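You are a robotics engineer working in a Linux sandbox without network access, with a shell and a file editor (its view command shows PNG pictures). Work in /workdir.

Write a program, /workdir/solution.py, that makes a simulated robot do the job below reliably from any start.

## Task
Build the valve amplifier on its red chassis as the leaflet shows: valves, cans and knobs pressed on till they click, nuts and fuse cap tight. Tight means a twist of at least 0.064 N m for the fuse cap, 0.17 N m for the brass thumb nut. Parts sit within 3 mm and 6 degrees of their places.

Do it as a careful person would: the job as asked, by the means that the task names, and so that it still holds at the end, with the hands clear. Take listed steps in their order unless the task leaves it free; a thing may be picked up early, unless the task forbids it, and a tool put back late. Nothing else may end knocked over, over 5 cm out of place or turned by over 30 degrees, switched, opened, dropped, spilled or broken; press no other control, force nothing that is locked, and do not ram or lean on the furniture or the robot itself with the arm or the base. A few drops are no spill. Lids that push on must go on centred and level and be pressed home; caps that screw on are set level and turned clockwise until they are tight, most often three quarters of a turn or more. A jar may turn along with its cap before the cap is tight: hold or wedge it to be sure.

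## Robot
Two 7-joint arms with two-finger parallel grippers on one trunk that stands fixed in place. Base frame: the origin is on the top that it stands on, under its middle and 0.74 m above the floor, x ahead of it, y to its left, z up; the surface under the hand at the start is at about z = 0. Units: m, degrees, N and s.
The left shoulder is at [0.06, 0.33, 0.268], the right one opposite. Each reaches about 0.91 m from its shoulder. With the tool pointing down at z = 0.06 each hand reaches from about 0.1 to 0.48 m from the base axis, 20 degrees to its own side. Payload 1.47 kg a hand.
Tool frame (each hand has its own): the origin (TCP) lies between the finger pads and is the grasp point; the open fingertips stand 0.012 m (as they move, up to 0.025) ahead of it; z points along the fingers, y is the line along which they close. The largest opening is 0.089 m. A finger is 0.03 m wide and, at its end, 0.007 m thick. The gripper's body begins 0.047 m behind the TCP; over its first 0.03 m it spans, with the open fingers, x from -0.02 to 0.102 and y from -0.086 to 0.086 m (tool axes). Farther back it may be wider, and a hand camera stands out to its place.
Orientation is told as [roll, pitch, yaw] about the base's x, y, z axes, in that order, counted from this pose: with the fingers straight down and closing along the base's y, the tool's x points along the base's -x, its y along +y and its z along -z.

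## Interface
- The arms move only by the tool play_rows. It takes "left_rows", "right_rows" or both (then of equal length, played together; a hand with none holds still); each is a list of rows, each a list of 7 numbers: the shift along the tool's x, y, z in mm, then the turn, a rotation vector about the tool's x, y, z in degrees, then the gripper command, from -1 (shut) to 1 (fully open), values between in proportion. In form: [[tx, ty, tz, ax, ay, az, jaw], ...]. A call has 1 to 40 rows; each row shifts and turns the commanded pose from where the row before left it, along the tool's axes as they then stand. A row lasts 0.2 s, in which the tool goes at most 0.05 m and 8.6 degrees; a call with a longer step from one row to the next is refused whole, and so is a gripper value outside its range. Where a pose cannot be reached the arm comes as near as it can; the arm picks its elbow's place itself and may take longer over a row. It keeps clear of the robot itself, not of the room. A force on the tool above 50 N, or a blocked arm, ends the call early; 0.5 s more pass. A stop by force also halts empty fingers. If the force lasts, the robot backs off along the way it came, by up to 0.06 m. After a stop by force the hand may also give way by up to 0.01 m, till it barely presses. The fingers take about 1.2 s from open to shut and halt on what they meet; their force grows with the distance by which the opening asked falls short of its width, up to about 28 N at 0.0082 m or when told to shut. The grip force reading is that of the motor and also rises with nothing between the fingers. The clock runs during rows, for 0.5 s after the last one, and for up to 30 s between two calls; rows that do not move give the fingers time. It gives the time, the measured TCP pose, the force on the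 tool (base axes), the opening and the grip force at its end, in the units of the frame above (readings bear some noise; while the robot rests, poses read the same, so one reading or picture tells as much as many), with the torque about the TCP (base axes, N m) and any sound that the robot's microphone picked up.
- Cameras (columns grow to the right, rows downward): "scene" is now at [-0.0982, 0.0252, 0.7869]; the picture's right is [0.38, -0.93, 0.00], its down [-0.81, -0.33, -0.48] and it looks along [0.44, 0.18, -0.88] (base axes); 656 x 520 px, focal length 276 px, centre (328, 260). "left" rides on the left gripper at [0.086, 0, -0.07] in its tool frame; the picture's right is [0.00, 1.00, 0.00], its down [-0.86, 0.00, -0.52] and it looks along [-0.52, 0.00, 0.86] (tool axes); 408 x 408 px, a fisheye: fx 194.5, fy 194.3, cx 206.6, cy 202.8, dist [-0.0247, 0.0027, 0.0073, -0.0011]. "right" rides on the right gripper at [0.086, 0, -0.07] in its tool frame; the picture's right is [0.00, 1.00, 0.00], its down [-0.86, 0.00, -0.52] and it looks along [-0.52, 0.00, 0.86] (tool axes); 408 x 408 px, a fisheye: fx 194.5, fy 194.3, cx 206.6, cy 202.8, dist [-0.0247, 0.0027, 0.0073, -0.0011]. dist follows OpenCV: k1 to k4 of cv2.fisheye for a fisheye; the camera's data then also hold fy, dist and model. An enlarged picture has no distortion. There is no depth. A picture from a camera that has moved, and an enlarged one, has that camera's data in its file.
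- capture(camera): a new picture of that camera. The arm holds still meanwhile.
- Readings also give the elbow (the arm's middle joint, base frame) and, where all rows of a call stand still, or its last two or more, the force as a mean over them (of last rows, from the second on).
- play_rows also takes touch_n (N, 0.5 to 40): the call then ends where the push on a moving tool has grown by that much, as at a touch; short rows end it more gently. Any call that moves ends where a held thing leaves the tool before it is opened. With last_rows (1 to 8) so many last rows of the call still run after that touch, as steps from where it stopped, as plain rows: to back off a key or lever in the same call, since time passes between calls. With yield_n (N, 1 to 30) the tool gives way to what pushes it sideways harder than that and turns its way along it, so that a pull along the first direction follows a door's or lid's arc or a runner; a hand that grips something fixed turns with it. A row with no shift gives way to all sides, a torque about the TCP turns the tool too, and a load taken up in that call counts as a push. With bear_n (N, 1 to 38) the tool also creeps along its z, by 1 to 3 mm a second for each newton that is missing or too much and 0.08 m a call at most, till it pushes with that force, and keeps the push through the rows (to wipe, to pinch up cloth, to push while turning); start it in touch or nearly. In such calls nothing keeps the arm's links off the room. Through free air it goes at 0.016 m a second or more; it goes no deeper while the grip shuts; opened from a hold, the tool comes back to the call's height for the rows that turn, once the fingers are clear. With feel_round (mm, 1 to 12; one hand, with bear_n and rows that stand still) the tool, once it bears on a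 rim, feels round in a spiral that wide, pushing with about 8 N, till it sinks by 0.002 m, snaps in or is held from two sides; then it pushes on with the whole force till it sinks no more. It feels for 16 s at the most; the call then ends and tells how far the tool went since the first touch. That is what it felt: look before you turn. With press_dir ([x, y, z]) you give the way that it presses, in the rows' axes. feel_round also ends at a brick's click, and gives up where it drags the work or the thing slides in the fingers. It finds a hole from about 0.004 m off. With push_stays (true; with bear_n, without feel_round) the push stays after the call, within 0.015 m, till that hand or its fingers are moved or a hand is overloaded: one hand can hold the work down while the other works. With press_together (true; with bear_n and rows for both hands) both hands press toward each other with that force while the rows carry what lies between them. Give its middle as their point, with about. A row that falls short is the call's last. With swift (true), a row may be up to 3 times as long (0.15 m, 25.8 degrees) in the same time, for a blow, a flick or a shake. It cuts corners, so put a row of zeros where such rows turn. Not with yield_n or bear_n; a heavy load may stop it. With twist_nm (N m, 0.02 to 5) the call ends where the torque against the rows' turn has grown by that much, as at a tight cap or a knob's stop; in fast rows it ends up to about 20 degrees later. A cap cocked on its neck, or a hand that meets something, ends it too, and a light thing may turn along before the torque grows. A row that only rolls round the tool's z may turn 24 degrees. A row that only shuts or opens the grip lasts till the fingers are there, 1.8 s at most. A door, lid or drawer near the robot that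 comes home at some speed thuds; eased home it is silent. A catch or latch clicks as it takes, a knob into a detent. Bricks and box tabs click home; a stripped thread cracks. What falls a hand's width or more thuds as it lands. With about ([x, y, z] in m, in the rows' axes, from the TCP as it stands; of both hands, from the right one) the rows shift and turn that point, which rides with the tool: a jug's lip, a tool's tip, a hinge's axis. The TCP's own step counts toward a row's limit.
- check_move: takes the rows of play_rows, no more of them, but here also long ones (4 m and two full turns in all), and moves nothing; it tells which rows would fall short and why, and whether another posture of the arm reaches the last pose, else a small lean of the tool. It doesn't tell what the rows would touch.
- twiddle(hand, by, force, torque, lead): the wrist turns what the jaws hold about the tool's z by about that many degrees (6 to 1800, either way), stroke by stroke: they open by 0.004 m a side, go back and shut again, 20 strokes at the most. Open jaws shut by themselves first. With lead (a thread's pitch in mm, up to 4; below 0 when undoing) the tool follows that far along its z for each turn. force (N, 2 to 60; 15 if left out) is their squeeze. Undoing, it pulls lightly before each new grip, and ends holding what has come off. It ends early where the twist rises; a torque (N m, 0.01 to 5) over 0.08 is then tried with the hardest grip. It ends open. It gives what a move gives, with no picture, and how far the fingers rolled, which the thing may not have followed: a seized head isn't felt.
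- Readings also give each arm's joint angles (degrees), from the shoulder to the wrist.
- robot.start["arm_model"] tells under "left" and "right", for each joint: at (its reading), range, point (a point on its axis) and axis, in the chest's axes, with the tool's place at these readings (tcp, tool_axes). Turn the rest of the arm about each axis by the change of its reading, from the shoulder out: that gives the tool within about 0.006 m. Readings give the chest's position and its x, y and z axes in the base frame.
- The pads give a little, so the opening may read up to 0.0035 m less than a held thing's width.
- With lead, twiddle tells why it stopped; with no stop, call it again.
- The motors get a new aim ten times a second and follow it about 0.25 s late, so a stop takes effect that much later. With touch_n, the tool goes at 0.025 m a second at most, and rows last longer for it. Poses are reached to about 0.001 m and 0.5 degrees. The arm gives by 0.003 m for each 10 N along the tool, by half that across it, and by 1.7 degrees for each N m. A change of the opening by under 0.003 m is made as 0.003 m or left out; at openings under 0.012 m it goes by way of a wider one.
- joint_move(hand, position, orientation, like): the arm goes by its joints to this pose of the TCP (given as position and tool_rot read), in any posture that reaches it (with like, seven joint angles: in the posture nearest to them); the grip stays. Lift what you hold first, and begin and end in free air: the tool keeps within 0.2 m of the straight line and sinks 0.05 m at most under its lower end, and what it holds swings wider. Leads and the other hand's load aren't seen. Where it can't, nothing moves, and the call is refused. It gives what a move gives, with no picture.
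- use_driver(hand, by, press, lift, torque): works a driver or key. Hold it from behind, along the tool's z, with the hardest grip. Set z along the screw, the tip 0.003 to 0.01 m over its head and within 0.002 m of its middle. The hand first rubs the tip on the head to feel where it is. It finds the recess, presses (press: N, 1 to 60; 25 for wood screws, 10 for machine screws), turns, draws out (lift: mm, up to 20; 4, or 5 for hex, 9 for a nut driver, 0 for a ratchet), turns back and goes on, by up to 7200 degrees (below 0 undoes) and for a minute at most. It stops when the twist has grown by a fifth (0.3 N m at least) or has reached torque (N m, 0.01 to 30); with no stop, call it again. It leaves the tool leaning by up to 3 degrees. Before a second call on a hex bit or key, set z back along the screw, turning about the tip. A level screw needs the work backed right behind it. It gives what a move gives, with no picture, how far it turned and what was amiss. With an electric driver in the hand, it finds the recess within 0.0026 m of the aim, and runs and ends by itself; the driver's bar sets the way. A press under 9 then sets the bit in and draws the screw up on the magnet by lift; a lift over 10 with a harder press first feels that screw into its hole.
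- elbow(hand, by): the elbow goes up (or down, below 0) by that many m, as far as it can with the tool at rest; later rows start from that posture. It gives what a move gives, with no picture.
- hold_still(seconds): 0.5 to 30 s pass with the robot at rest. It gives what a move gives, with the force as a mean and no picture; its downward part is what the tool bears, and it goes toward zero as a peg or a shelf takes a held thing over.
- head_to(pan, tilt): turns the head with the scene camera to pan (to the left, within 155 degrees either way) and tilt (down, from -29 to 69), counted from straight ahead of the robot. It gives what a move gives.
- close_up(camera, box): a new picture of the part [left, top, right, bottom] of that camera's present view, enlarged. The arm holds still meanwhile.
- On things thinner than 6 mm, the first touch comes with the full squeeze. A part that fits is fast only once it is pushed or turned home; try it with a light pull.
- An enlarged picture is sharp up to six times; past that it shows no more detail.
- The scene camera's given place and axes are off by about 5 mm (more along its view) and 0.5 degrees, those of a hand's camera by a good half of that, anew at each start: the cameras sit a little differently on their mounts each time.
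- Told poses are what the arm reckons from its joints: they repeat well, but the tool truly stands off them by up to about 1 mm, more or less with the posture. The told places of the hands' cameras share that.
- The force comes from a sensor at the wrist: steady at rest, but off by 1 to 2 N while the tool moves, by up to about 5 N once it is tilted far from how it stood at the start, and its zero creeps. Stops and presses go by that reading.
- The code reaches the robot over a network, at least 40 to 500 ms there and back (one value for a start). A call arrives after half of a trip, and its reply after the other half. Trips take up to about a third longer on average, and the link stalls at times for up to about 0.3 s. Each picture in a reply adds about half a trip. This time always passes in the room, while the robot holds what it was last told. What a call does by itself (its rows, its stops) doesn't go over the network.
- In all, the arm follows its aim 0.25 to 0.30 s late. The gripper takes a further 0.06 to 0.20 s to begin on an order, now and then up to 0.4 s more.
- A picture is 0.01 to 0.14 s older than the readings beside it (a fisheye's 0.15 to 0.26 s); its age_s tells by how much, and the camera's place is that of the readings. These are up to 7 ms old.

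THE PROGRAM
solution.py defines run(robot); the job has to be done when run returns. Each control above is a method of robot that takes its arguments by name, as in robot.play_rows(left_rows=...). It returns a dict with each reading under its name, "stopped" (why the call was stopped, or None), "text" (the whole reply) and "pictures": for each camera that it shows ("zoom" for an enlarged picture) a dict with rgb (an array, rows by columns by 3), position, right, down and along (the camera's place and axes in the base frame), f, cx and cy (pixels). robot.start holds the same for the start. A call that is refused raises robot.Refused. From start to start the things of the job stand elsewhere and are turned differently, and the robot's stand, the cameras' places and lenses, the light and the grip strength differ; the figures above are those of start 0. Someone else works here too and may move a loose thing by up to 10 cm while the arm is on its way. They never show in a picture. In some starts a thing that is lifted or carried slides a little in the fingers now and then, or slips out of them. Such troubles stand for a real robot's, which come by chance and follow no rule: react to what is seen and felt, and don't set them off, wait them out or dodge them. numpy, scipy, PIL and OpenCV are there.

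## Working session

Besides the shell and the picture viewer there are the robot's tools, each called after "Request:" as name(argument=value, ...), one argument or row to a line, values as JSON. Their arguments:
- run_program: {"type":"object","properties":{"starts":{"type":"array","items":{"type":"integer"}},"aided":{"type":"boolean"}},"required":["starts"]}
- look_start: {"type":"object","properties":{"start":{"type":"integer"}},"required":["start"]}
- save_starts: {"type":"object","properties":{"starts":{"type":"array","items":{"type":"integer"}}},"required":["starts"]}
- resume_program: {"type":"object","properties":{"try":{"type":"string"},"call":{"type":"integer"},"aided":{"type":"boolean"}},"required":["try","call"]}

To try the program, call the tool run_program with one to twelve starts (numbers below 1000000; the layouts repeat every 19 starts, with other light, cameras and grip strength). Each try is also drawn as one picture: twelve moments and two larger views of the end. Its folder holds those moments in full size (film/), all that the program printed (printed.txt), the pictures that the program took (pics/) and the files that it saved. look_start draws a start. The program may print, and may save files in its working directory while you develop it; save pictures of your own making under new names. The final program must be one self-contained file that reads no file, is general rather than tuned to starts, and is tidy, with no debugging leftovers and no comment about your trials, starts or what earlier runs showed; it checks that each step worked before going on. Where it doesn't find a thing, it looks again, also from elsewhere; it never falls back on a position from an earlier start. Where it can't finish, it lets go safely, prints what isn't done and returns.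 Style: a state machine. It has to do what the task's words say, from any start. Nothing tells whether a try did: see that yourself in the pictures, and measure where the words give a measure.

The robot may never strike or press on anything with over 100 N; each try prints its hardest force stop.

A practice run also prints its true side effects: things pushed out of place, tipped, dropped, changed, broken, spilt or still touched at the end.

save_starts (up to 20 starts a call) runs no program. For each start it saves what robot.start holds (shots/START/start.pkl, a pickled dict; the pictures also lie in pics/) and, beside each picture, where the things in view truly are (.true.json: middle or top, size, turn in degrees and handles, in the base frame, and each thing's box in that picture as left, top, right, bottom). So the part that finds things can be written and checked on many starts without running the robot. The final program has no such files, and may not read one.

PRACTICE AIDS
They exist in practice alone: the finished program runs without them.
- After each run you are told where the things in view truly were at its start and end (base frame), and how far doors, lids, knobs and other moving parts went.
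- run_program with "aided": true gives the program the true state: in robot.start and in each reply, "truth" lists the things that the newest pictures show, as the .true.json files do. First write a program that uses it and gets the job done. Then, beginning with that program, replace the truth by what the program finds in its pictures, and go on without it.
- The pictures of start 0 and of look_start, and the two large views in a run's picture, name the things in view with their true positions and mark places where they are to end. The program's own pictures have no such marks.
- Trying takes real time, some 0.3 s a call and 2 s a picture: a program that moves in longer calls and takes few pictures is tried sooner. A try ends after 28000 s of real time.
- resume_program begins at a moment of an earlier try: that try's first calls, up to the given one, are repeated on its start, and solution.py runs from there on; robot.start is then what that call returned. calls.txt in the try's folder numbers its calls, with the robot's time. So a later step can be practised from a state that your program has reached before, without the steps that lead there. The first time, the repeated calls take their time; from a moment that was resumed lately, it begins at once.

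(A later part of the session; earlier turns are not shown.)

```bash
cd /workdir/dev/src; sed -n 176,190p 30_parts.py; cat 40_bench.py 55_eyes.py
```

```text
KNOB = Round("knob", "cream", ((3.3, 0, "dark", 1), (11.5, 0, "cream", 1), (11.5, 12, "cream", 0), (10.3, 19, "cream", 1),
                               (8.3, 19, "cream", 1), (0, 19, "steel", 0)), (0, 30, 90, 180), 1.2)
NUT = Round("thumb nut", "brass", ((3, 0, "dark", 1), (6, 0, "brass", 1), (6, 4, "brass", 0), (12, 4, "brass", 1),
                                   (12, 14, "brass", 1), (3, 14, "brass", 1), (0, 14, "dark", 0)), (0, 25, 50, 90, 180), 1.2)
FUSE = Round("fuse", "steel", ((3.1, 0, "steel", 1), (3.1, 6, "steel", 1), (3.1, 26, None, 1), (3.1, 32, "steel", 1),
                               (0, 32, "steel", 0)), (90, 0), 0.8)
GUARD = Plate("valve guard", "steel", (260, 38, 6), 0,
              holes=(*((27 * k, 0, 7.9) for k in range(-3, 4)), (-118, 0, 3.5), (118, 0, 3.5)))
VALVE_BOARD = Plate("valve board", "mat", (216, 260, 9), 5, blocks=((75, -84, 50, 8, 12.5), (75, 84, 50, 8, 12.5)),
                    stands=((-70, 80, 11, 17.5), (5, 80, 17.3, 17.5), (5, 0, 17.3, 17.5), (5, -80, 17.3, 17.5)))
CAN_BOARD = Plate("can board", "mat", (216, 206, 9), 5, stands=((0, 0, 13.7, 16.5), (0, -75, 13.7, 16.5)))
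LEAD_BOARD = Plate("lead board", "steel", (248, 248, 9), 5, blocks=((0, 0, 200, 200, 12),), sure=1.0)
BOARDS = (VALVE_BOARD, CAN_BOARD, LEAD_BOARD)


# ---------------------------------------------------------------------------------------------- the job

@dataclass(frozen=True, eq=False)
class Step:
    """One part to be fitted. Heights are those of the part's centre, in mm."""
    name: str
    kind: Round | Plate
    site: tuple         # on the chassis
    entry: float        # the greatest height at which the part can meet something
    seat: float         # its height when it is home, or for a screwed part when its thread starts
    push: float         # N
    clicks: bool = False
    twist: float = 0.0  # N m, with a margin over what counts as tight
    thread: float = 0.0  # how far it goes down as it is screwed on

    @property
    def hover(self):
        """How far above its seat the part is held for a last look, in metres."""
        return (self.entry - self.seat + 20) * MM


LEAFLET = (Step("rectifier", RECTIFIER, (0, 55.5), 92, 82, 28, clicks=True),
           Step("first power valve", POWER_VALVE, (24.5, -5), 98, 88, 28, clicks=True),
           Step("second power valve", POWER_VALVE, (78, -5), 98, 88, 28, clicks=True),
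           Step("first small valve", SMALL_VALVE, (-80, -5), 83, 75, 28, clicks=True),
           Step("second small valve", SMALL_VALVE, (-35, -5), 83, 75, 28, clicks=True),
           Step("first can", CAN, (-80, -5), 137, 77, 28, clicks=True),
           Step("second can", CAN, (-35, -5), 137, 77, 28, clicks=True),
           Step("guard", GUARD, (0, -5), 156, 138, 6),
           Step("first nut", NUT, POSTS[0], 160, 154, 5, twist=0.25, thread=6),
           Step("second nut", NUT, POSTS[1], 160, 154, 5, twist=0.25, thread=6),
           Step("fuse", FUSE, (90, -58), 74, 61, 3),
           Step("fuse cap", CAP, (90, -58), 93, 69, 5, twist=0.12, thread=3),
           Step("middle knob", KNOB, DIALS[1], 70, 58, 32, clicks=True),
           Step("left knob", KNOB, DIALS[0], 70, 58, 32, clicks=True),
           Step("right knob", KNOB, DIALS[2], 70, 58, 32, clicks=True))

BACK_WALL = box([0.75, 0, 0.5], [0.3, 3, 1])
SHELF = box([0.65, 0, 0.8], [0.4, 3, 0.4])   # it overhangs the back of the bench


class Bench:
    """What is known to stand on the bench."""

    def __init__(self, arms):
        self.columns = [rod([0, 0, 0], [0, 0, 0.04], 0.06), MAST, *(arm.column() for arm in arms)]
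        self.chassis = self.leaflet = self.cloth = None
        self.lost = True     # whether the chassis has yet to be found, or found again
        self.boards = {}
        self.loose = []
        self.mistaken = []   # parts that a close look did not bear out
        self.fitted = []     # the steps whose parts stand in their places

    def seated(self, step):
        axis = heading(self.chassis.yaw) if step.kind is GUARD else UP
        return Part(step.kind, self.chassis.at([*step.site, step.seat]), axis)

    def needed(self, kind):
        return sum(step.kind is kind for step in LEAFLET if step not in self.fitted)

    def tall_solids(self, but=None):
        """The robot's columns, the leaflet and the amplifier; room for them all over if they are yet to be found."""
        solids = [*self.columns, self.leaflet or box([0.6, 0.19, 0.135], [0.28, 0.5, 0.27])]
        if self.lost:
            return solids + [box([0.3, 0.2, 0.08], [0.4, 0.7, 0.16])]
        fitted = [self.seated(step) for step in self.fitted if step is not but]
        return solids + self.chassis.solids() + [solid for part in fitted for solid in part.solids()]

    def solids(self, but=None):
        """Everything, but for one loose part or the part of one step."""
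        things = [*self.boards.values(), *(part for part in self.loose if part is not but)]
        return [BACK_WALL, SHELF, *self.tall_solids(but), *(solid for thing in things for solid in thing.solids()),
                *filter(None, [self.cloth])]

    def in_stands(self, kind):
        """The places on the boards in which a part of the kind may have been left standing."""
        board, stands, foot = {FUSE: (VALVE_BOARD, slice(0, 1), 0.009), RECTIFIER: (VALVE_BOARD, slice(1, 4), 0.011),
                               POWER_VALVE: (VALVE_BOARD, slice(1, 4), 0.011),
                               SMALL_VALVE: (CAN_BOARD, slice(0, 2), 0.013)}.get(kind, (None, None, None))
        if board not in self.boards:
            return []
        return [Part(kind, stand.centre * [1, 1, 0] + (foot + kind.length / 2) * UP, UP, kind.sure)
                for stand in self.boards[board].solids()[1:][stands]]

    def note_boards(self, patch):
        self.cloth = patch.cloth() or self.cloth
        for kind in BOARDS:
            board = patch.candidates(kind)[0]
            if board.score > kind.sure:
                self.boards[kind] = Part(kind, board.centre * [1, 1, 0] + BOARD / 2 * UP, heading(bearing(board.axis)))

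    def on_deck(self, point):
        return self.chassis.solids()[0].distance(point * [1, 1, 0] + 0.02 * UP) < 0

    def patch(self, views, middle, half, on_deck=False):
        body, *fixtures = self.chassis.solids()
        if on_deck:
            return Patch(views, middle, half, [body], fixtures[:2] + self.columns)
        boards = [solid for board in self.boards.values() for solid in board.solids() if solid.half[1] > 0.05]
        return Patch(views, middle, half, boards, [body] + self.columns)

    def note_parts(self, patch, kinds):
        """Replaces what is known of these kinds in a patch of the bench by what it shows."""
        found = []
        for kind in kinds:
            expected = [part for part in self.loose + self.in_stands(kind) if part.kind is kind and patch.holds(part)]
            found += patch.candidates(kind, expected)
        found = [part for part in found if not any(part.kind is other.kind and overlap(part, other) for other in self.mistaken)]
        kept = [part for part in self.loose if not (part.kind in kinds and patch.holds(part))]
        self.loose = []
        for part in sorted(found + kept, key=lambda part: part.kind.sure - part.score):
            alike = sum(other.kind is part.kind and other not in kept for other in self.loose)
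            if (part.score >= part.kind.sure and (part in kept or alike < self.needed(part.kind))
                    and not any(overlap(part, other) for other in self.loose)):
                self.loose.append(part)

    def note_again(self, part, found):
        """Replaces a part by the best of those that a close look found near it, and gives that; or None."""
        self.loose = [other for other in self.loose if other is not part]
        for seen in found:
            if seen.score > seen.kind.sure and (overlap(seen, part) or not any(overlap(seen, other) for other in self.loose)):
                self.loose.append(seen)
                return seen
        self.mistaken.append(part)
        return None


def overlap(a, b):
    """Whether two parts take up the same room, so that they cannot both be there."""
    def core(part):
        return part.centre + np.linspace(-0.4, 0.4, 9)[:, None] * part.kind.length * part.axis

    return min(a.distance(core(b)).min(), b.distance(core(a)).min()) < 0.002
# ---------------------------------------------------------------------------------------------- looking round

SIDES = (np.array([0.25, -0.12, 0]), np.array([0.29, 0.5, 0]))
MIDDLE = np.array([0.28, 0.22, 0])
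OUTSKIRTS = (np.array([0.25, -0.45, 0]), np.array([0.28, 0.8, 0]), np.array([0.1, 0.0, 0]))


def corners(middle, half):
    return middle + half * np.array([[-1, -1, 0], [-1, 1, 0], [1, -1, 0], [1, 1, 0]])


def nearer_hand(point):
    return "left" if point[1] > 0.17 else "right"


class Eyes:
    """Keeps the picture of the bench up to date by looking at it with the hand cameras."""

    def __init__(self, rig, bench, mover):
        self.rig, self.bench, self.mover = rig, bench, mover

    def view(self, hand, middle, half, on_deck=False):
        """A view of a level square, less what the robot, the leaflet and the amplifier hide of it."""
        rig, bench = self.rig, self.bench
        tiles = corners(middle, half / 2) if half > 0.15 else [middle]
        pictures = [rig.photograph(hand, corners(tile, half / np.sqrt(len(tiles)) + 0.005)) for tile in tiles]
        view = View(pictures, rig.cameras[hand], middle, half, np.clip(half / 200, 0.0003, 0.0007))
        for points in (*np.split(finger_points(rig.opening(hand)), 2), BODY_POINTS[BODY_POINTS[:, 0] < 0.04]):
            view.hide(placed(points, *rig.pose(hand)))
        arms = rig.arms[hand].links(rig.joints(hand))[:2] + rig.arms[OTHER[hand]].links(rig.joints(OTHER[hand]))
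        for solid in bench.tall_solids() + [replace(link, half=link.half * [0.8, 0.8, 1]) for link in arms]:
            points = solid.surface(0.02)
            view.hide(points if solid is bench.leaflet else points[points[:, 2] > (DECK + (1 if on_deck else -1)) * MM])
        return view

    def views(self, middle, half, azimuth, slant, distance, on_deck=False):
        """Two views of a level square from opposite sides."""
        hand, views = nearer_hand(middle), []
        marks = np.vstack([middle, corners(middle, 0.6 * half)])
        if (self.rig.pose(hand)[0] - middle) @ heading(azimuth) < 0:
            azimuth += 180
        for side in (azimuth, azimuth + 180):
            self.mover.look_at(hand, marks, side, slant, distance, side if half > 0.15 else None)
            views.append(self.view(hand, middle, half, on_deck))
        if half > 0.15:
            self.rig.cameras[hand].wood = np.mean([view.wood for view in views], 0)
        return views

    def survey(self, middle, half, kinds, azimuth=0, on_deck=False):
        """Finds the parts of these kinds on a square of the bench, or of the chassis's deck."""
        views = self.views(middle, half, azimuth, 16 if half > 0.15 else 24, max(2 * half, 0.27), on_deck)
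        if half > 0.15 and not on_deck:
            self.bench.note_boards(Patch(views, middle, half))
        self.bench.note_parts(self.bench.patch(views, middle, half, on_deck), kinds)

    def inspect(self, part):
        """A close look at both ends of a part. Gives the part as it is seen then, or None if it is not there."""
        half, on_deck = part.kind.length / 2 + 0.025, self.bench.on_deck(part.centre)
        across_arm = bearing(part.centre - self.rig.arms[nearer_hand(part.centre)].foot) + 90
        azimuth = bearing(part.axis) if abs(part.axis[2]) < 0.8 and part.kind is not GUARD else across_arm
        views = self.views(part.centre, min(half, 0.15), azimuth, 28, max(0.22, 2 * half), on_deck)
        patch = self.bench.patch(views, part.centre, half, on_deck)
        return self.bench.note_again(part, map(patch.settled, patch.candidates(part.kind, [part])))

    def find_chassis(self):
        """Looks for the red chassis from high up, and for the leaflet behind it; its dials tell how it is turned."""
        rig, bench = self.rig, self.bench
        bench.lost = True
        for middle, azimuth in itertools.product((MIDDLE, *SIDES), (180, 90)):
            hand = next((who for who in OTHER if len(self.mover.load[who])), "left" if middle[1] > 0.3 else "right")
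            self.mover.look_at(hand, corners(middle, 0.1), azimuth, 15, 0.475, azimuth)
            ahead = middle + [0.05, 0, 0]
            view = View([rig.photograph(hand, corners(ahead + 0.04 * UP, 0.21))], rig.cameras[hand], ahead, 0.36, 0.001)
            bench.leaflet = bench.leaflet or find_leaflet(view)
            if bench.leaflet:
                view.hide(bench.leaflet.surface(0.05))
            for _, (x, y, _), yaw in Patch([view], middle, 0.2).rectangles("red", 0.27, 0.17, DECK * MM)[:2]:
                guess = Chassis(x, y, yaw)
                if len(self.mover.load[hand]):
                    self.face_dials(hand, guess)
                sighting = self.sighting(hand, guess, np.arange(-6, 7, 2))
                if len(sighting[2]) >= 2:
                    chassis, miss = fit_chassis(guess, [sighting], rig.cameras, False)
                    if miss < 0.002:
                        bench.chassis, bench.lost = chassis, False
                        return sighting
        raise Setback("the chassis was not found")

    def sighting(self, hand, chassis, turns=(0,)):
        picture = self.rig.photograph(hand, chassis.dial_strip())
        return hand, picture, find_dials(picture, self.rig.cameras[hand].error, chassis, turns)

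    def face_dials(self, hand, chassis):
        self.mover.look_at(hand, chassis.dial_marks(), chassis.yaw - 90, 12, 0.26, strict=16, field=40)

    def calibrate(self, hand, sightings):
        """Sees the dials from three sides, which tells where the camera truly sits on the hand."""
        marks = self.bench.chassis.dial_marks()
        outward = bearing(marks.mean(0) - self.rig.arms[hand].foot)
        for turn, slant, distance in ((-100, 5, 0.25), (0, 18, 0.33), (100, 5, 0.25)):
            self.mover.look_at(hand, marks, outward + turn, slant, distance, outward + turn)
            sightings.append(self.sighting(hand, self.bench.chassis))
        if sum(len(dials) for _, _, dials in sightings[-3:]) < 6:
            raise Setback("the dials did not show")
        self.bench.chassis, miss = fit_chassis(self.bench.chassis, sightings, self.rig.cameras, True)
        if miss > 0.003:
            raise Setback("the chassis was moved while it was being measured")

    def check_chassis(self, hand):
        """Takes a new look at the dials, as the chassis stands loose."""
        bench = self.bench
        for _ in range(2):
            self.face_dials(hand, bench.chassis)
            sighting = self.sighting(hand, bench.chassis, (0, -2, 2))
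            if len(sighting[2]) >= 2:
                seen, miss = fit_chassis(bench.chassis, [sighting], self.rig.cameras, False)
                if miss < 0.001:
                    bench.chassis, bench.lost = bench.chassis.updated(seen), False
                    return
            self.find_chassis()
        raise Setback("the dials did not show")

    def check_hold(self, hand, hold):
        """How the part lies in the fingers now, as the hand's own camera sees it; it may have slid or tipped."""
        (p, R), camera, kind = self.rig.pose(hand), self.rig.cameras[hand], hold.kind
        centre = p + R @ hold.centre
        half, axes = min(kind.length / 2 + kind.radius / 2, 0.045) + 0.012, frame(p + R @ camera.place - centre, R[:, 1])
        view = View([self.rig.photograph(hand, corners(0, half) @ axes.T + centre)], camera, centre, half, half / 200, axes)
        changes = np.zeros((1, 3))
        for blur, step, counts, keep in ((1, 1, (8, 6, 3), 8), (0.5, 0.4, (2, 2, 2), 3), (0.3, 0.15, (2, 2, 2), 1)):
            around = np.stack(grid(*(np.arange(-count, count + 1) for count in counts)), 1) * step * [1.4, 1.4, 4]
            changes = (changes[:, None] + around).reshape(-1, 3)
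            tried = hold.slipped(changes)
            scores = agreement(kind, p + tried.centre @ R.T, tried.axis @ R.T, [view], blur * MM, 0) - hold.toll(changes)
            changes = changes[np.argsort(-scores)[:keep]]
        return hold.slipped(changes[0]) if scores.max() > 0.15 else hold
```

```bash
cd /workdir/dev/src; cat 70_job.py
```

```text
# ---------------------------------------------------------------------------------------------- the state machine

class State(Enum):
    """Each state is carried out by the method of Job that has its name, which gives the next state."""
    SURVEY = auto()
    CHOOSE = auto()
    SEARCH = auto()
    INSPECT = auto()
    PICK = auto()
    CLEAR_WAY = auto()
    DECIDE = auto()
    PASS_OVER = auto()
    PUT_DOWN = auto()
    FIT = auto()
    TIGHTEN = auto()
    RECOVER = auto()
    FINISH = auto()
    DONE = auto()


PATIENCE = 8   # setbacks in one step before the job is given up
SURVEYED = (RECTIFIER, POWER_VALVE, SMALL_VALVE, CAN, GUARD, NUT, CAP, KNOB)


class Job:
    def __init__(self, robot):
        self.rig = Rig(robot)
        self.bench = Bench(self.rig.arms.values())
        self.mover = Mover(self.rig, self.bench)
        self.eyes = Eyes(self.rig, self.bench, self.mover)
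        self.to_do = list(LEAFLET)
        self.surveyed = False
        self.setbacks = 0             # in this step
        self.misses = 0               # tries at fitting the part since it was picked up
        self.planner = None
        self.part = None              # the loose part that is being gone for
        self.hand = self.hold = None  # who holds it, and how
        self.last_seen = None         # where a part went missing
        self.places = []              # where a missing part is yet to be looked for

    def run(self):
        state = State.SURVEY
        while state is not State.DONE:
            try:
                state = getattr(self, state.name.lower())()
            except (Setback, ValueError, cv2.error) as setback:
                self.setbacks += 1
                print(f"{self.to_do[0].name if self.to_do else 'finish'}: {setback}")
                state = State.RECOVER if self.setbacks < PATIENCE + 4 else State.DONE
        print("Not done: " + ", ".join(step.name for step in self.to_do) if self.to_do else "The amplifier is built.")

    # ------------------------------------------------------------------ holding and letting go

    def take(self, hand, hold):
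        self.hand, self.hold = hand, hold
        self.mover.load[hand] = hold.skin()

    def grips(self, hand, width):
        return -0.005 < self.rig.opening(hand) - width < 0.003

    def check_grip(self):
        if not self.grips(self.hand, self.hold.width):
            raise Setback("the part left the fingers")

    def look_at_hold(self):
        """Checks the grip and how the part lies in it. Gives the distance by which the part has slid."""
        self.check_grip()
        before = self.hold.centre
        self.take(self.hand, self.eyes.check_hold(self.hand, self.hold))
        return np.linalg.norm(self.hold.centre - before)

    def let_go(self):
        self.rig.grip(self.hand, min(self.hold.width + RELEASE, FULL_OPENING))
        self.mover.load[self.hand], self.hold = NO_POINTS, None

    def step_done(self):
        self.to_do.pop(0)
        self.setbacks, self.planner, self.last_seen, self.places = 0, None, None, []
        return State.CHOOSE

    # ------------------------------------------------------------------ finding

    def survey(self):
        sightings = [self.eyes.find_chassis()]
        for side in SIDES:
            self.eyes.calibrate(nearer_hand(side), sightings)
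            self.eyes.survey(side, 0.22, SURVEYED)
        self.bench.loose += self.bench.in_stands(FUSE)
        self.surveyed, self.setbacks = True, 0
        return State.CHOOSE

    def choose(self):
        if not self.to_do:
            return State.FINISH
        step = self.to_do[0]
        if self.planner is None or self.planner.step is not step:
            self.planner = Planner(self.rig, self.bench, self.mover, step.kind, step)
        if step in self.bench.fitted:
            return State.TIGHTEN
        self.part = max((part for part in self.bench.loose if part.kind is step.kind), key=lambda part: part.score, default=None)
        return State.INSPECT if self.part else State.SEARCH

    def search(self):
        """Looks for a missing part in one more place: near where it was last, then all over, from new sides each time."""
        bench, kind = self.bench, self.to_do[0].kind
        if not self.places:
            if self.last_seen is None:
                bench.mistaken = []
            deck = bench.chassis.at([0, 0, DECK])
            self.places = [(side, 0.22, False) for side in (*SIDES, MIDDLE)] + [(deck, 0.15, True)]
            if self.last_seen is not None:
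                self.places.sort(key=lambda place: np.linalg.norm((place[0] - self.last_seen)[:2]))
                self.places.insert(0, (self.last_seen * [1, 1, 0], 0.13, False))
            self.places += [(place, 0.22, False) for place in OUTSKIRTS]
            self.last_seen = None
        middle, half, on_deck = self.places.pop(0)
        self.eyes.survey(middle, half, [kind], 60 * self.setbacks, on_deck)
        if not self.places and not any(part.kind is kind for part in bench.loose):
            raise Setback(f"no {kind.name} was found")
        return State.CHOOSE

    def inspect(self):
        seen = self.eyes.inspect(self.part)
        if seen is None:
            self.last_seen = self.part.centre
            return State.CHOOSE
        moved, self.part = np.linalg.norm(seen.centre - self.part.centre), seen
        return State.PICK if moved < 0.015 else State.INSPECT

    # ------------------------------------------------------------------ handling

    def pick(self):
        rig, part = self.rig, self.part
        for hand, hold, opening, pose in itertools.islice(self.planner.picks(part), 8):
            rig.jaws[hand] = opening
            hover = lifted(pose, part.skin()[:, 2].max() + 0.012 - placed(finger_points(opening), *pose)[:, 2].min())
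            if self.mover.go(hand, hover, [pose, lifted(pose, 0.05)]):
                break
        else:
            return State.CLEAR_WAY
        self.planner.tried_picks.append(pose)
        if short := self.mover.feel_way(hand, pose):
            if short > 0.003:
                raise Setback("the fingers met something on their way to the part")
            rig.shift(hand, MM * UP)
        rig.grip(hand, 0)
        if not self.grips(hand, hold.width):
            raise Setback("the fingers did not close on the part as they should")
        self.bench.loose.remove(part)
        self.misses = 0
        self.take(hand, hold.as_taken(part, *rig.pose(hand)))
        rig.shift(hand, 0.05 * UP)
        self.check_grip()
        return State.DECIDE

    def clear_way(self):
        """Goes for the neighbour that keeps the fingers from the part, to use it or to put it aside."""
        bench, skin = self.bench, self.part.skin()
        everything = bench.loose
        for other in sorted(everything, key=lambda other: other.distance(skin).min()):
            if other is not self.part and other.distance(skin).min() < 0.05:
                bench.loose = [part for part in everything if part is not other]
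                helps = any(self.planner.picks(self.part))
                bench.loose = everything
                if helps and self.setbacks < PATIENCE:
                    if other.kind is not self.part.kind:
                        self.planner = Planner(self.rig, bench, self.mover, other.kind)
                    self.part, self.setbacks = other, self.setbacks + 1
                    return State.INSPECT
        self.part.score = self.part.kind.sure
        raise Setback(f"the fingers cannot get at the {self.part.kind.name}")

    def decide(self):
        fitting = self.planner.fittings(self.hand, self.hold)[0]
        passing = self.planner.passing_costs(self.hand, self.hold[None]).min()
        if min(fitting, passing) > self.planner.putting_costs(self.hold) or self.misses >= 3 or self.setbacks >= PATIENCE:
            return State.PUT_DOWN
        return State.FIT if fitting <= passing else State.PASS_OVER

    def pass_over(self):
        """The other hand takes the part by its top, so that it can hold it upright."""
        rig, giver, taker = self.rig, self.hand, OTHER[self.hand]
        for hold, poses in itertools.islice(self.planner.handovers(giver, self.hold), 8):
            rig.jaws[taker] = hold.width + 0.024
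            axis = poses[giver][1] @ self.hold.axis
            waiting = poses[taker][0] + 0.07 * axis, poses[taker][1]
            if (self.mover.go(giver, poses[giver], [drawn_back(poses[giver], 0.06)])
                    and self.mover.go(taker, waiting, [poses[taker]], meeting=True)):
                break
        else:
            self.planner.rule_out_passing(giver, self.hold)
            raise Setback("the hands found no way to meet")
        slid = self.look_at_hold()
        if slid > 0.007 or slid > 0.002 and hold.pad_span()[0] < self.hold.pad_span()[1] + 0.001:
            raise Setback("the part has slid in the fingers")
        part = self.hold.part(*rig.pose(giver))
        p, R = hold.aimed(poses[taker][1], part)
        rig.move(taker, p + (hold.kind.length / 2 - hold.pad_span()[0] + 0.008) * part.axis, R)
        if short := self.mover.feel_way(taker, (p, R)):
            if short > 0.004:
                raise Setback("the second hand met something on its way to the part")
            rig.shift(taker, MM * part.axis)
        rig.grip(taker, 0)
        if not self.grips(taker, hold.width):
            raise Setback("the second hand did not get hold of the part")
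        self.let_go()
        self.take(taker, hold.as_taken(part, *rig.pose(taker)))
        rig.move(giver, *drawn_back(rig.pose(giver), 0.06))
        self.check_grip()
        return State.DECIDE

    def put_down(self):
        rig, hand = self.rig, self.hand
        for pose in itertools.islice(self.planner.resting_places(hand, self.hold), 12):
            if self.mover.go(hand, lifted(pose, 0.03), [pose]):
                break
        else:
            raise Setback("found nowhere to put the part down")
        self.check_grip()
        self.mover.feel_way(hand, lifted(pose, -0.008))
        self.bench.loose.append(replace(self.hold.part(*rig.pose(hand)), score=self.hold.kind.sure + 1))
        self.let_go()
        rig.shift(hand, 0.05 * UP)
        self.setbacks += 1
        return State.CHOOSE if self.setbacks < PATIENCE else State.FINISH

    # ------------------------------------------------------------------ fitting

    def fit(self):
        rig, hand, step = self.rig, self.hand, self.planner.step
        self.eyes.check_chassis(hand)
        self.make_room(hand)
        for pose in self.planner.fittings(hand, self.hold)[1]:
            if self.mover.go(hand, lifted(pose, step.hover), [lifted(pose, -0.003)]):
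                break
        else:
            self.planner.rule_out(hand, self.hold)
            raise Setback(f"the {hand} hand cannot get to the place")
        slid = self.look_at_hold()
        pose = self.hold.aimed(pose[1], self.bench.seated(step))
        if slid > 0.003 and not self.planner.has_room(hand, self.hold, pose):
            raise Setback("the part has slid in the fingers")
        self.mover.feel_way(hand, lifted(pose, step.hover - 0.016))
        self.misses += 1
        if not step.clicks:
            self.press(3, [rig.row(hand)] * int(step.hover / 0.003))
        if step.clicks or self.above_seat() > 0.003:
            self.press(step.push, [rig.row(hand)] * 3, feel_round=4 if self.misses == 1 else 5)
        if step.kind is GUARD:
            self.swing_onto_studs()
        if not (self.clicks_home() if step.clicks else self.seated()):
            raise Setback("the part did not go home")
        self.bench.fitted.append(step)
        self.let_go()
        rig.shift(hand, 0.05 * UP)
        return State.TIGHTEN if step.twist else self.step_done()

    def make_room(self, hand):
        if self.planner.needs_tuck(hand):
            self.mover.tuck(OTHER[hand])

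    def press(self, force, rows, **options):
        down = [float(v) for v in -UP @ self.rig.pose(self.hand)[1]]
        return self.rig.play({self.hand: rows}, bear_n=force, press_dir=down, **options)

    def above_seat(self):
        return self.hold.part(*self.rig.pose(self.hand)).centre[2] - self.planner.step.seat * MM

    def clicks_home(self):
        """Without a click, a part that is nearly home is pressed harder and then tried with a light pull."""
        rig = self.rig
        if not rig.told("snap") and self.above_seat() < 0.007:
            self.press(38, [rig.row(self.hand)] * 10)
            return rig.told("snap") or self.seated() and bool(rig.shift(self.hand, 0.004 * UP, touch_n=4))
        return rig.told("snap")

    def seated(self):
        """Whether the held part is in its seat, as the hand feels or, as it may have slid, as the camera sees."""
        self.check_grip()
        seat = self.planner.step.seat
        return self.sits(self.hold, seat) or self.sits(self.eyes.check_hold(self.hand, self.hold), seat)

    def sits(self, hold, height):
        """Whether a part that is held so stands straight in its place, at this height in mm."""
        part, seated = hold.part(*self.rig.pose(self.hand)), self.bench.seated(self.planner.step)
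        return (abs(part.centre[2] - height * MM) < 0.0035 and np.linalg.norm((part.centre - seated.centre)[:2]) < 0.006
                and abs(part.axis @ seated.axis) > 0.98)

    def swing_onto_studs(self):
        """With one end on its stud, the guard is swung to and fro about it till the other end drops too."""
        for post in POSTS:
            if self.above_seat() > 0.003:
                self.swing(self.bench.chassis.at([*post, 0]), 0.2 * np.r_[1:4, 4:-5:-1, -2, 0], self.planner.step.push)

    def swing(self, pivot, angles, force, **options):
        return self.press(force, self.rig.rows(self.hand, swung(self.rig.pose(self.hand), pivot, angles)), **options)

    def reach_for_turning(self):
        """Puts open fingers round the part. Gives their hold on it, and where and how long their strokes are."""
        rig = self.rig
        self.eyes.check_chassis(self.hand)
        for hand, hold, start, angle in itertools.islice(self.planner.strokes(), 30):
            self.make_room(hand)
            rig.jaws[hand] = hold.width + RELEASE
            if self.mover.go(hand, lifted(start, 0.025), swung(start, hold.part(*start).centre, np.linspace(0, angle, 4))):
                self.hand = hand
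                if self.mover.feel_way(hand, start) > 0.003:
                    raise Setback("the fingers met something on their way to the part")
                return hold, start, angle
        raise Setback("no hand can get at the part to turn it")

    def tighten(self):
        """Turns the part clockwise stroke by stroke, bearing lightly on it, till it is felt to stand the twist."""
        hold, start, angle = self.reach_for_turning()
        rig, hand, step = self.rig, self.hand, self.planner.step
        stiff, tight, total = False, False, 0
        while not tight and total < 3600:
            slack = self.twist(hold)
            rig.grip(hand, 0)
            if not self.grips(hand, hold.width):
                self.bench.fitted.remove(step)
                self.last_seen = rig.pose(hand)[0]
                raise Setback("the part is not in its place")
            if stiff:
                stiff, tight = False, self.winds_up(hold, min(angle, 30), slack + step.twist)
            else:
                angles = np.linspace(0, angle, int(angle / 8.3) + 2)[1:]
                stiff = self.swing(hold.part(*rig.pose(hand)).centre, angles, 4, twist_nm=step.twist)
            if not tight:
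                start, turned = self.swing_back(hold, start, 22 if angle > 100 else 8)
                total += max(turned, 10)
        self.hold = hold
        home = tight and self.sits(self.eyes.check_hold(hand, hold), step.seat - step.thread)
        self.let_go()
        rig.shift(hand, 0.04 * UP)
        if not home:
            raise Setback("the part is not screwed home")
        return self.step_done()

    def twist(self, hold):
        """The torque that the wrist reads about the axis of a part that is held so."""
        rig, R = self.rig, self.rig.pose(self.hand)[1]
        return (rig.torque(self.hand) @ R - np.cross(hold.centre, rig.force(self.hand) @ R)) @ hold.axis

    def winds_up(self, hold, angle, twist):
        """Turns on by little steps, for the angle at most. Tells whether the part then stands the twist at rest."""
        for _ in range(int(angle / 1.5)):
            pose = self.rig.pose(self.hand)
            self.rig.follow({self.hand: swung(pose, hold.part(*pose).centre, [1.5] * 3)})
            if self.twist(hold) > twist:
                return True
        return False

    def swing_back(self, hold, start, pace):
        """Opens the fingers and takes them back to the start of a stroke, which is moved along their closing line
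        to where the part has drawn them. Gives that start, and the angle of the stroke."""
        rig, hand = self.rig, self.hand
        p, R = rig.pose(hand)
        start = start[0] + R[:, 1] * ((hold.part(p, R).centre - hold.part(*start).centre) @ R[:, 1]), start[1]
        turned = (bearing(start[1][:, 1]) - bearing(R[:, 1]) + 10) % 360 - 10
        rig.grip(hand, hold.width + RELEASE)
        angles = np.linspace(0, -turned, int(abs(turned) / pace) + 2)[1:]
        rig.follow({hand: swung(rig.pose(hand), hold.part(*rig.pose(hand)).centre, angles)}, swift=True)
        rig.move(hand, *start)
        return start, turned

    # ------------------------------------------------------------------ troubles, and the end

    def recover(self):
        """Frees both hands, and goes on from how things stand."""
        rig = self.rig
        if self.hold is not None and not self.grips(self.hand, self.hold.width):
            self.last_seen, self.places = rig.pose(self.hand)[0], []
            self.let_go()
        for hand in sorted(OTHER, key=lambda hand: hand == self.hand):
            if not self.mover.parked(hand):
                self.mover.back_off(hand)
        if self.surveyed and self.bench.lost and self.setbacks < PATIENCE:
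            self.eyes.find_chassis()
        if self.hold is not None:
            self.look_at_hold()
            return State.DECIDE
        if self.setbacks >= PATIENCE or not self.to_do:
            return State.FINISH
        return State.CHOOSE if self.surveyed else State.SURVEY

    def finish(self):
        for hand in OTHER:
            self.mover.park(hand)
        return State.DONE


def run(robot):
    Job(robot).run()
```

```bash
cd /workdir/dev/src; cat 60_plan.py
```

```text
# ---------------------------------------------------------------------------------------------- planning

TIP = tip_depth(0.025)
PAD_CORNERS = np.array([[x, 0, z] for x in (-PAD_WIDTH / 2, PAD_WIDTH / 2) for z in (TIP - PAD_LENGTH, TIP)])
RELEASE = 0.010                 # how much wider than a part the fingers open to let go of it
PASSING, STANDING, LAYING = 1.5, 5, 9    # the costs of passing a part on, and of putting it down upright or otherwise;
                                         # one unit is a little less room or a poorer grip


@dataclass
class Hold:
    """How a part lies in the fingers, in tool axes. The fields may have a row for each of many holds."""
    kind: Round | Plate
    centre: np.ndarray
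    axis: np.ndarray
    width: np.ndarray
    cost: np.ndarray

    def __getitem__(self, rows):
        return Hold(self.kind, *(np.asarray(values)[rows] for values in (self.centre, self.axis, self.width, self.cost)))

    def tool_pose(self, centre, axes):
        """The tool's pose that gives the part this centre and these axes."""
        R = axes @ np.swapaxes(frame(self.axis, np.cross([0, 1, 0], self.axis) + 1e-3 * UP), -1, -2)
        return centre - (R @ self.centre[..., None])[..., 0], R

    def aimed(self, R, target):
        """The tool's pose nearest to the given axes that puts the part where the target is."""
        axis = R @ self.axis
        across = np.cross(axis, target.axis * np.sign(axis @ target.axis))
        R = rotation(unit(across) * np.degrees(np.arcsin(np.linalg.norm(across)))) @ R
        return target.centre - R @ self.centre, R

    def part(self, p, R):
        return Part(self.kind, p + R @ self.centre, R @ self.axis)

    def skin(self):
        return Part(self.kind, self.centre, self.axis).skin(0.006)

    def as_taken(self, part, p, R):
        """This hold, as it comes out when the fingers close on the part at this pose and square it up."""
        if abs(self.axis[1]) > 0.5:
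            return replace(self, centre=(part.centre - p) @ R * [1, 0, 1])
        axis = unit(part.axis @ R * [1, 0, 1])
        return replace(self, centre=(part.centre - p) @ R * [1, 0, 1], axis=axis * np.sign(axis @ self.axis))

    def slipped(self, change):
        """This hold after the part slid along the tool's z and x (mm) and tipped between the pads (degrees)."""
        along, across, tip = np.moveaxis(change[..., None], -2, 0)
        turn = Rotation.from_rotvec(tip * [0, 1, 0], degrees=True)
        pivot = self.centre + self.axis * np.clip(self.pad_span(), -self.kind.length / 2, self.kind.length / 2).mean()
        centre = self.centre + (along * UP + across * [1, 0, 0]) * MM
        return replace(self, centre=pivot + turn.apply(centre - pivot), axis=turn.apply(self.axis))

    def toll(self, change):
        """How much better a change must fit a picture to be believed. One picture tells little of depth and tilt,
        and a part slides most readily along the fingers or along itself."""
        z, x, tip = change.T
        askew = np.minimum(np.abs(x), np.abs(x * self.axis[2] - z * self.axis[0]) + 0.2 * np.abs(x))
        return 0.01 * np.hypot(x, z) + 0.08 * askew + 0.02 * np.abs(tip)

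    def pad_span(self):
        """From where to where the pads reach along the part's axis."""
        along = np.sum((PAD_CORNERS - self.centre[..., None, :]) * self.axis[..., None, :], -1)
        return along.min(-1), along.max(-1)


@cache
def holds_of(kind):
    """The ways of holding a kind of part, each with a cost for how little of the pads it uses."""
    if kind is GUARD:
        x, depth = grid(np.arange(-0.04, 0.041, 0.02), np.array([0.008, 0.006, 0.004, 0.002]))
        centres = np.c_[x, 0 * x, tip_depth(2 * kind.radius) - depth]
        return Hold(kind, centres, np.tile([1.0, 0, 0], (len(x), 1)), 0 * x + 2 * kind.radius, 30 * np.abs(x) + 0.004 / depth)
    reach, step = kind.length / 2, np.clip(kind.length / 12, 0.0015, 0.005)
    angle, along, beside = grid(np.radians(np.arange(0, 360, 15)), np.arange(-reach - 0.012, reach + 0.012, step),
                                np.arange(-4, 5) * (0.003 if kind.radius > 0.005 else 0.002))
    axes = np.c_[np.sin(angle), 0 * angle, -np.cos(angle)]
    centres = TIP * UP - along[:, None] * axes - beside[:, None] * np.cross([0, 1, 0], axes)
    heights = np.arange(0.25 * MM - reach, reach, 0.5 * MM)
    x, _, z = np.moveaxis(centres[:, None] + heights[:, None] * axes[:, None], -1, 0)
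    inside = np.minimum(PAD_WIDTH / 2 - np.abs(x), np.minimum(TIP - z, z - TIP + PAD_LENGTH))
    radii = kind.radius_at(heights) * (inside > 0)
    widths = 2 * radii.max(1)
    touching = (inside > 0) & (radii > widths[:, None] / 2 - 0.6 * MM)
    margin, contact = (inside * touching).max(1) + 1e-9, touching.sum(1) * 0.5 * MM + 1e-9
    off_centre = (x * touching).sum(1) * 0.5 * MM / contact
    costs = 0.5 * (0.004 / margin) ** 2 + 0.5 * (0.005 / contact) ** 2 + 0.3 * (off_centre / 0.01) ** 2 + 3 * np.abs(centres[:, 0])
    rows = (widths > 1.7 * kind.radius) & (costs < 2.5) & (z.min(1) - kind.radius * np.abs(axes[:, 0]) > -0.034)
    x, depth = grid(np.arange(-3, 4) * 0.003, np.array([0.001, 0.004, 0.007]))
    by_the_ends = (np.c_[x, 0 * x, tip_depth(kind.length) - depth], np.tile([0.0, 1, 0], (len(x), 1)), 0 * x + kind.length,
                   1 + 50 * np.abs(x) + 0.3 * kind.radius / (depth + 0.003))
    return Hold(kind, *(np.concatenate([some[rows], more]) for some, more in zip((centres, axes, widths, costs), by_the_ends)))


def attitudes(part):
    """All the axes of a part that come to the same."""
    if part.kind is GUARD:
        return frame(np.array([part.axis, -part.axis]), UP)
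    return frame(part.axis, UP + [1e-3, 0, 0]) @ rotation(np.arange(0, 360, 10.0)[:, None] * UP)


def crowding(gap, enough):
    return np.where(gap < 0.5 * MM, np.inf, 2 * np.maximum(0, 1 - gap / enough) ** 2)


def leaning(R, most=52):
    lean = angle_between(R[..., 2], -UP)
    return np.where(lean > most, np.inf, (lean / 45) ** 2)


class Planner:
    """Chooses hands, holds and poses for one step of the leaflet; without a step, for putting a part aside."""

    def __init__(self, rig, bench, mover, kind, step=None):
        self.rig, self.bench, self.mover, self.step = rig, bench, mover, step
        self.holds = holds_of(kind)
        self.tried_picks = []
        self.untakeable = {hand: np.full(len(self.holds.cost), step is None) for hand in OTHER}
        self.fitting_costs = {hand: self.costs_of_fitting(hand) if step else self.holds.cost + np.inf for hand in OTHER}

    def needs_tuck(self, hand):
        """Whether the part's place is so close to the other arm's foot that that arm has to be tucked in."""
        return hand == "right" and np.linalg.norm(self.bench.chassis.at([*self.step.site, 0]) - self.rig.arms["left"].foot) < 0.21

    def round_place(self, hand):
        """What a hand has to keep clear of at the part's place."""
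        return self.mover.obstacles(hand, self.step, self.needs_tuck(hand))

    def strain(self, hand, p, R, openings, solids):
        """The cost of coming straight down to each pose: a long reach, joints near their limits, little room."""
        arm, cost = self.rig.arms[hand], np.full(len(p), np.inf)
        flat = [solid for solid in solids if solid.half[1] > 0.05 and solid.half[2] < 0.01]
        others = [solid for solid in solids if not any(solid is one for one in flat)]
        for opening in np.unique(openings):
            rows = np.flatnonzero(openings == opening)
            points = np.vstack([hand_points(opening), finger_points(max(opening - RELEASE, 0))])
            gap = np.full(len(rows), 0.006)
            for lift in (0, 0.015, 0.035, 0.06):
                gap = np.minimum(gap, gaps(points, p[rows] + lift * UP, R[rows], others, 0.006))
                rows, gap = rows[gap > 0.5 * MM], gap[gap > 0.5 * MM]
            cost[rows] = crowding(gap, 0.006) + crowding(room(points, p[rows], R[rows], flat, 0.003), 0.003) / 2
        rows = np.isfinite(cost)
        cost[rows] += shortfall(arm.solve(p[rows], R[rows])[1]) + (np.linalg.norm(p[rows] - arm.foot, axis=1) / 0.7) ** 4
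        return cost

    def fitting_options(self, hand, holds):
        """For each of the holds and each way round, the tool's pose with the part at its place, and the cost."""
        target = self.bench.seated(self.step)
        axes = attitudes(target)
        index, way = grid(np.arange(len(holds.cost)), np.arange(len(axes)))
        p, R = holds[index].tool_pose(target.centre, axes[way])
        cost = 2 * np.sqrt(leaning(R))
        rows = np.flatnonzero(np.isfinite(cost))
        cost[rows] += self.strain(hand, p[rows], R[rows], holds.width[index[rows]] + RELEASE, self.round_place(hand))
        return p, R, cost

    def costs_of_fitting(self, hand):
        """The cost of fitting the part from each hold; only those that are square to the pads are gone into."""
        holds = self.holds
        beside = np.abs(np.cross(holds.centre - TIP * UP, holds.axis)[:, 1])
        upright = holds.axis[:, 2] < -0.99
        likely = np.where(upright, np.isin(np.rint(beside / MM), (0, 6)), (beside < 0.004) & (holds.axis[:, 2] < -0.7))
        rows = np.flatnonzero(likely & (holds.cost < 1.5) | (holds.kind is GUARD))
        costs = np.full(len(holds.cost), np.inf)
        costs[rows] = self.fitting_options(hand, holds[rows])[2].reshape(len(rows), -1).min(1)
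        return costs + holds.cost

    def rule_out(self, hand, hold):
        """Remembers that the hand could not get to the place with a hold at this angle."""
        self.fitting_costs[hand][angle_between(self.holds.axis, hold.axis) < 8] = np.inf

    def rule_out_passing(self, hand, hold):
        """Remembers that the other hand found no way to take the part over at the angle that seemed best."""
        best = self.passing_costs(hand, hold[None]).argmin()
        self.untakeable[OTHER[hand]] |= angle_between(self.holds.axis, self.holds.axis[best]) < 8

    def fittings(self, hand, hold):
        """The cost of fitting the part as the hand holds it, and the poses in which to try it, the best first."""
        if np.isinf(self.fitting_costs[hand][angle_between(self.holds.axis, hold.axis) < 8]).all():
            return np.inf, []
        p, R, cost = self.fitting_options(hand, hold[None])
        cost += angle_between(R[:, :, 0], self.rig.pose(hand)[1][:, 0]) / 1500
        sight = placed(np.linspace(self.rig.cameras[hand].place, hold.centre, 20)[:-3], p + self.step.hover * UP, R)
        cost += 0.8 * (clearance(sight, self.bench.tall_solids()).min(1) < 0.002)
        return cost.min(), [(p[i], R[i]) for i, _ in itertools.islice(best_of(cost, p, R, lambda rows: 0), 8)]

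    def has_room(self, hand, hold, pose):
        openings = np.array([hold.width + RELEASE])
        return np.isfinite(self.strain(hand, *stacked([pose]), openings, self.round_place(hand))[0])

    def putting_costs(self, holds):
        """The cost of putting the part down from each hold, and of fitting it from the best hold after that."""
        best = min(10, *(costs.min() for costs in self.fitting_costs.values()))
        return holds.cost + best + np.where(holds.axis[..., 2] < -0.6, STANDING, LAYING)

    def onward_costs(self, hand):
        """For each hold, the cost of fitting the part from it or of putting it down for a better one."""
        return np.minimum(self.fitting_costs[hand], self.putting_costs(self.holds))

    def passing_costs(self, hand, holds):
        """For each of the hand's holds and each of the other hand's, the cost of passing the part on, and of what follows."""
        space = self.holds.pad_span()[0] - holds.pad_span()[1][:, None]
        cost = self.holds.cost + self.onward_costs(OTHER[hand]) + np.clip(0.006 - space, 0, None) * 60
        cost[:, self.untakeable[OTHER[hand]] | (self.holds.axis[:, 2] > -0.6)] = np.inf
        awkward = PASSING + 0.4 * (holds.axis[:, :1] > 0.5)
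        return np.where((space > 0) & (holds.axis[:, 2:] > -0.15) & (np.abs(holds.axis[:, 1:2]) < 0.5), cost + awkward, np.inf)

    def picks(self, part):
        """Yields ways to pick the part up, as (hand, hold, opening, pose), the best with what follows first."""
        holds, axes = self.holds, attitudes(part)
        index, way = grid(np.arange(len(holds.cost)), np.arange(len(axes)))
        p, R = holds[index].tool_pose(part.centre, axes[way])
        rows = np.isfinite(leaning(R)) & (placed(PAD_CORNERS, p, R)[..., 2].min(1) > -0.01)
        index, p, R = index[rows], p[rows], R[rows]
        _, first, alike = np.unique(R.round(3).reshape(-1, 9) + 0, axis=0, return_index=True, return_inverse=True)
        cost = holds.cost[index] + 0.7 * leaning(R)
        for tried_p, tried_R in self.tried_picks:
            cost += 1.5 * ((np.linalg.norm(p - tried_p, axis=1) < 0.01) & (np.abs(np.abs(R) - np.abs(tried_R)).max((1, 2)) < 0.3))
        options = []
        for hand, arm in self.rig.arms.items():
            onward = np.minimum(self.onward_costs(hand), self.passing_costs(hand, holds).min(1))
            in_reach = arm.solve(np.tile(part.centre, (len(first), 1)), R[first])[1][alike] > -10
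            onward += 0.4 * (hand != nearer_hand(part.centre))
            for play, toll in ((0.016, 0), (0.008, 0.3)):
                options.append((np.full(len(p), hand), np.minimum(holds.width[index] + play, FULL_OPENING), index, p, R,
                                np.where(in_reach, cost + onward[index] + toll, np.inf)))
        hands, openings, index, p, R, cost = map(np.concatenate, zip(*options))
        solids = {hand: self.mover.obstacles(hand, part) for hand in OTHER}

        def strain(rows):
            extra = np.zeros(len(rows))
            for hand in np.unique(hands[rows]):
                own = rows[hands[rows] == hand]
                extra[hands[rows] == hand] = self.strain(hand, p[own], R[own], openings[own], solids[hand])
            return extra

        for i, _ in best_of(cost, p, R, strain):
            yield str(hands[i]), holds[index[i]], openings[i], (p[i], R[i])

    def handovers(self, hand, hold):
        """Yields the other hand's hold and both hands' poses for passing the part on in the air, the best first."""
        costs = self.passing_costs(hand, hold[None])[0]
        taker, other = self.holds[costs.argmin()], OTHER[hand]
        points = {hand: hand_points(hold.width + RELEASE), other: hand_points(taker.width + 0.024)}
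        own = cKDTree(placed(points[hand], *hold.tool_pose(np.zeros(3), np.eye(3))))
        turns = [turn for turn in (90, 270, 0, 180) if own.query(
            placed(points[other], *taker.tool_pose(np.zeros(3), rotation(turn * UP)))[np.abs(points[other][:, 2]) > 0.026])[0].min() > 0.008]
        y, swing, rise, roll, turn = grid([-0.06, 0.03], [-30, 0, 30], [0, 20, 45, 70], np.arange(0, 360, 15.0), turns)
        toward = heading(np.sign(self.rig.arms[other].foot[1]) * 90 + swing)
        axis = toward * np.cos(np.radians(rise))[:, None] + UP * np.sin(np.radians(rise))[:, None]
        axes = frame(axis) @ rotation(roll[:, None] * UP)
        centres = np.c_[np.interp(rise, [0, 45], [0.35, 0.31]), y, 0.25 + 0 * y]
        poses = {hand: hold.tool_pose(centres, axes), other: taker.tool_pose(centres, axes @ rotation(turn[:, None] * UP))}
        cost = 0.5 * (turn % 180 == 0) + np.abs(swing) / 150 + sum(0.2 * leaning(R, 100) for _, R in poses.values())
        solids = self.bench.solids()

        def strain(rows):
            return sum(shortfall(self.rig.arms[who].solve(p[rows], R[rows])[1] / 2)
                       + crowding(room(points[who], p[rows], R[rows], solids, 0.03) - 0.01, 0.02) for who, (p, R) in poses.items())

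        for i, _ in best_of(cost, *poses[hand], strain):
            yield taker, {who: (p[i], R[i]) for who, (p, R) in poses.items()}

    def resting_places(self, hand, hold):
        """Yields poses in which to set the part down on the bench or on a mat, where both hands can get at it if may be."""
        kind, solids = hold.kind, self.mover.obstacles(hand)
        x, y = grid(np.arange(0.16, 0.5, 0.02), np.arange(-0.3, 0.7, 0.02))
        spots = np.c_[x, y, 0 * x]
        mats = [board.solids()[0] for board in self.bench.boards.values() if board.kind is not LEAD_BOARD]
        from_edges = np.array([replace(mat, half=mat.half + UP).distance(spots) for mat in mats] + [x + 1])
        spots[:, 2] = BOARD * (from_edges.min(0) < 0)
        others = [solid for solid in solids if not any(np.array_equal(solid.centre, mat.centre) for mat in mats)]
        free = np.minimum(clearance(spots + 0.004 * UP, others), np.abs(from_edges).min(0)) - np.hypot(kind.length / 2, kind.radius)
        worth = np.where(free > 0.015, np.minimum(free, 0.05) * 40, -np.inf)
        for who, arm in self.rig.arms.items():
            ease = arm.solve(spots, pointing_down(bearing(spots - arm.foot)))[1]
            worth -= np.minimum(shortfall(ease / 2), 5 + 9 * (who == hand)) + (np.linalg.norm(spots - arm.foot, axis=1) / 0.6) ** 4
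            worth -= 15 * np.maximum(0, 0.27 - np.linalg.norm(spots - arm.foot, axis=1))
        rests = [(UP, 0), (-UP, 4)] * (kind is not GUARD) + [(heading(way), 3) for way in np.arange(0, 360, 45.0)]
        options = []
        for spot, (axis, toll) in itertools.product(np.argsort(-worth)[:40:4], rests):
            centre = spots[spot] - kind.underside(axis[None])[..., 2].min() * UP
            p, R = hold.tool_pose(centre, attitudes(Part(kind, centre, axis)))
            options.append((p, R, toll - worth[spot] + leaning(R, 60)))
        p, R, cost = map(np.concatenate, zip(*options))
        openings = np.full(len(p), min(hold.width + RELEASE, FULL_OPENING))
        for i, _ in best_of(cost, p, R, lambda rows: self.strain(hand, p[rows] + 0.002 * UP, R[rows], openings[rows], solids)):
            yield p[i], R[i]

    def strokes(self):
        """Yields (hand, hold, first pose, angle) of the longest turns that a hand can give the screwed part, the best first."""
        part = self.bench.seated(self.step)
        part.centre -= self.step.thread * MM * UP
        axes = frame(UP, heading(np.arange(0, -720, -5.0)))
        options = []
        for hand, lean in itertools.product(OTHER, range(-75, 76, 15)):
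            axis = rotation([0, lean, 0]) @ -UP
            hold = Hold(part.kind, TIP * UP - (part.kind.length / 2 - 0.0085) * axis, axis, 2 * part.kind.radius, 0)
            p, R = hold.tool_pose(part.centre, axes)
            openings = np.full(72, hold.width + RELEASE)
            strain = np.tile(self.strain(hand, p[:72], R[:72], openings, self.round_place(hand)), 2)
            for first, count in itertools.product(range(72), (3, 4, 6, 8, 10, 12, 16, 20, 24, 30, 36, 44, 52, 60)):
                cost = strain[first:first + count + 1].max() + 6 / np.sqrt(count) + abs(lean) / 22
                options += [(cost, (hand, lean), first, count, hold, (p[first], R[first]))] if np.isfinite(cost) else []
        tried = []
        for _, way, first, count, hold, pose in sorted(options, key=lambda option: option[0]):
            alike = [(start - first) % 72 + span <= count for other, start, span in tried if other == way]
            if len(alike) < 3 and not any(alike):
                tried.append((way, first, count))
                yield way[0], hold, pose, 5.0 * count
```

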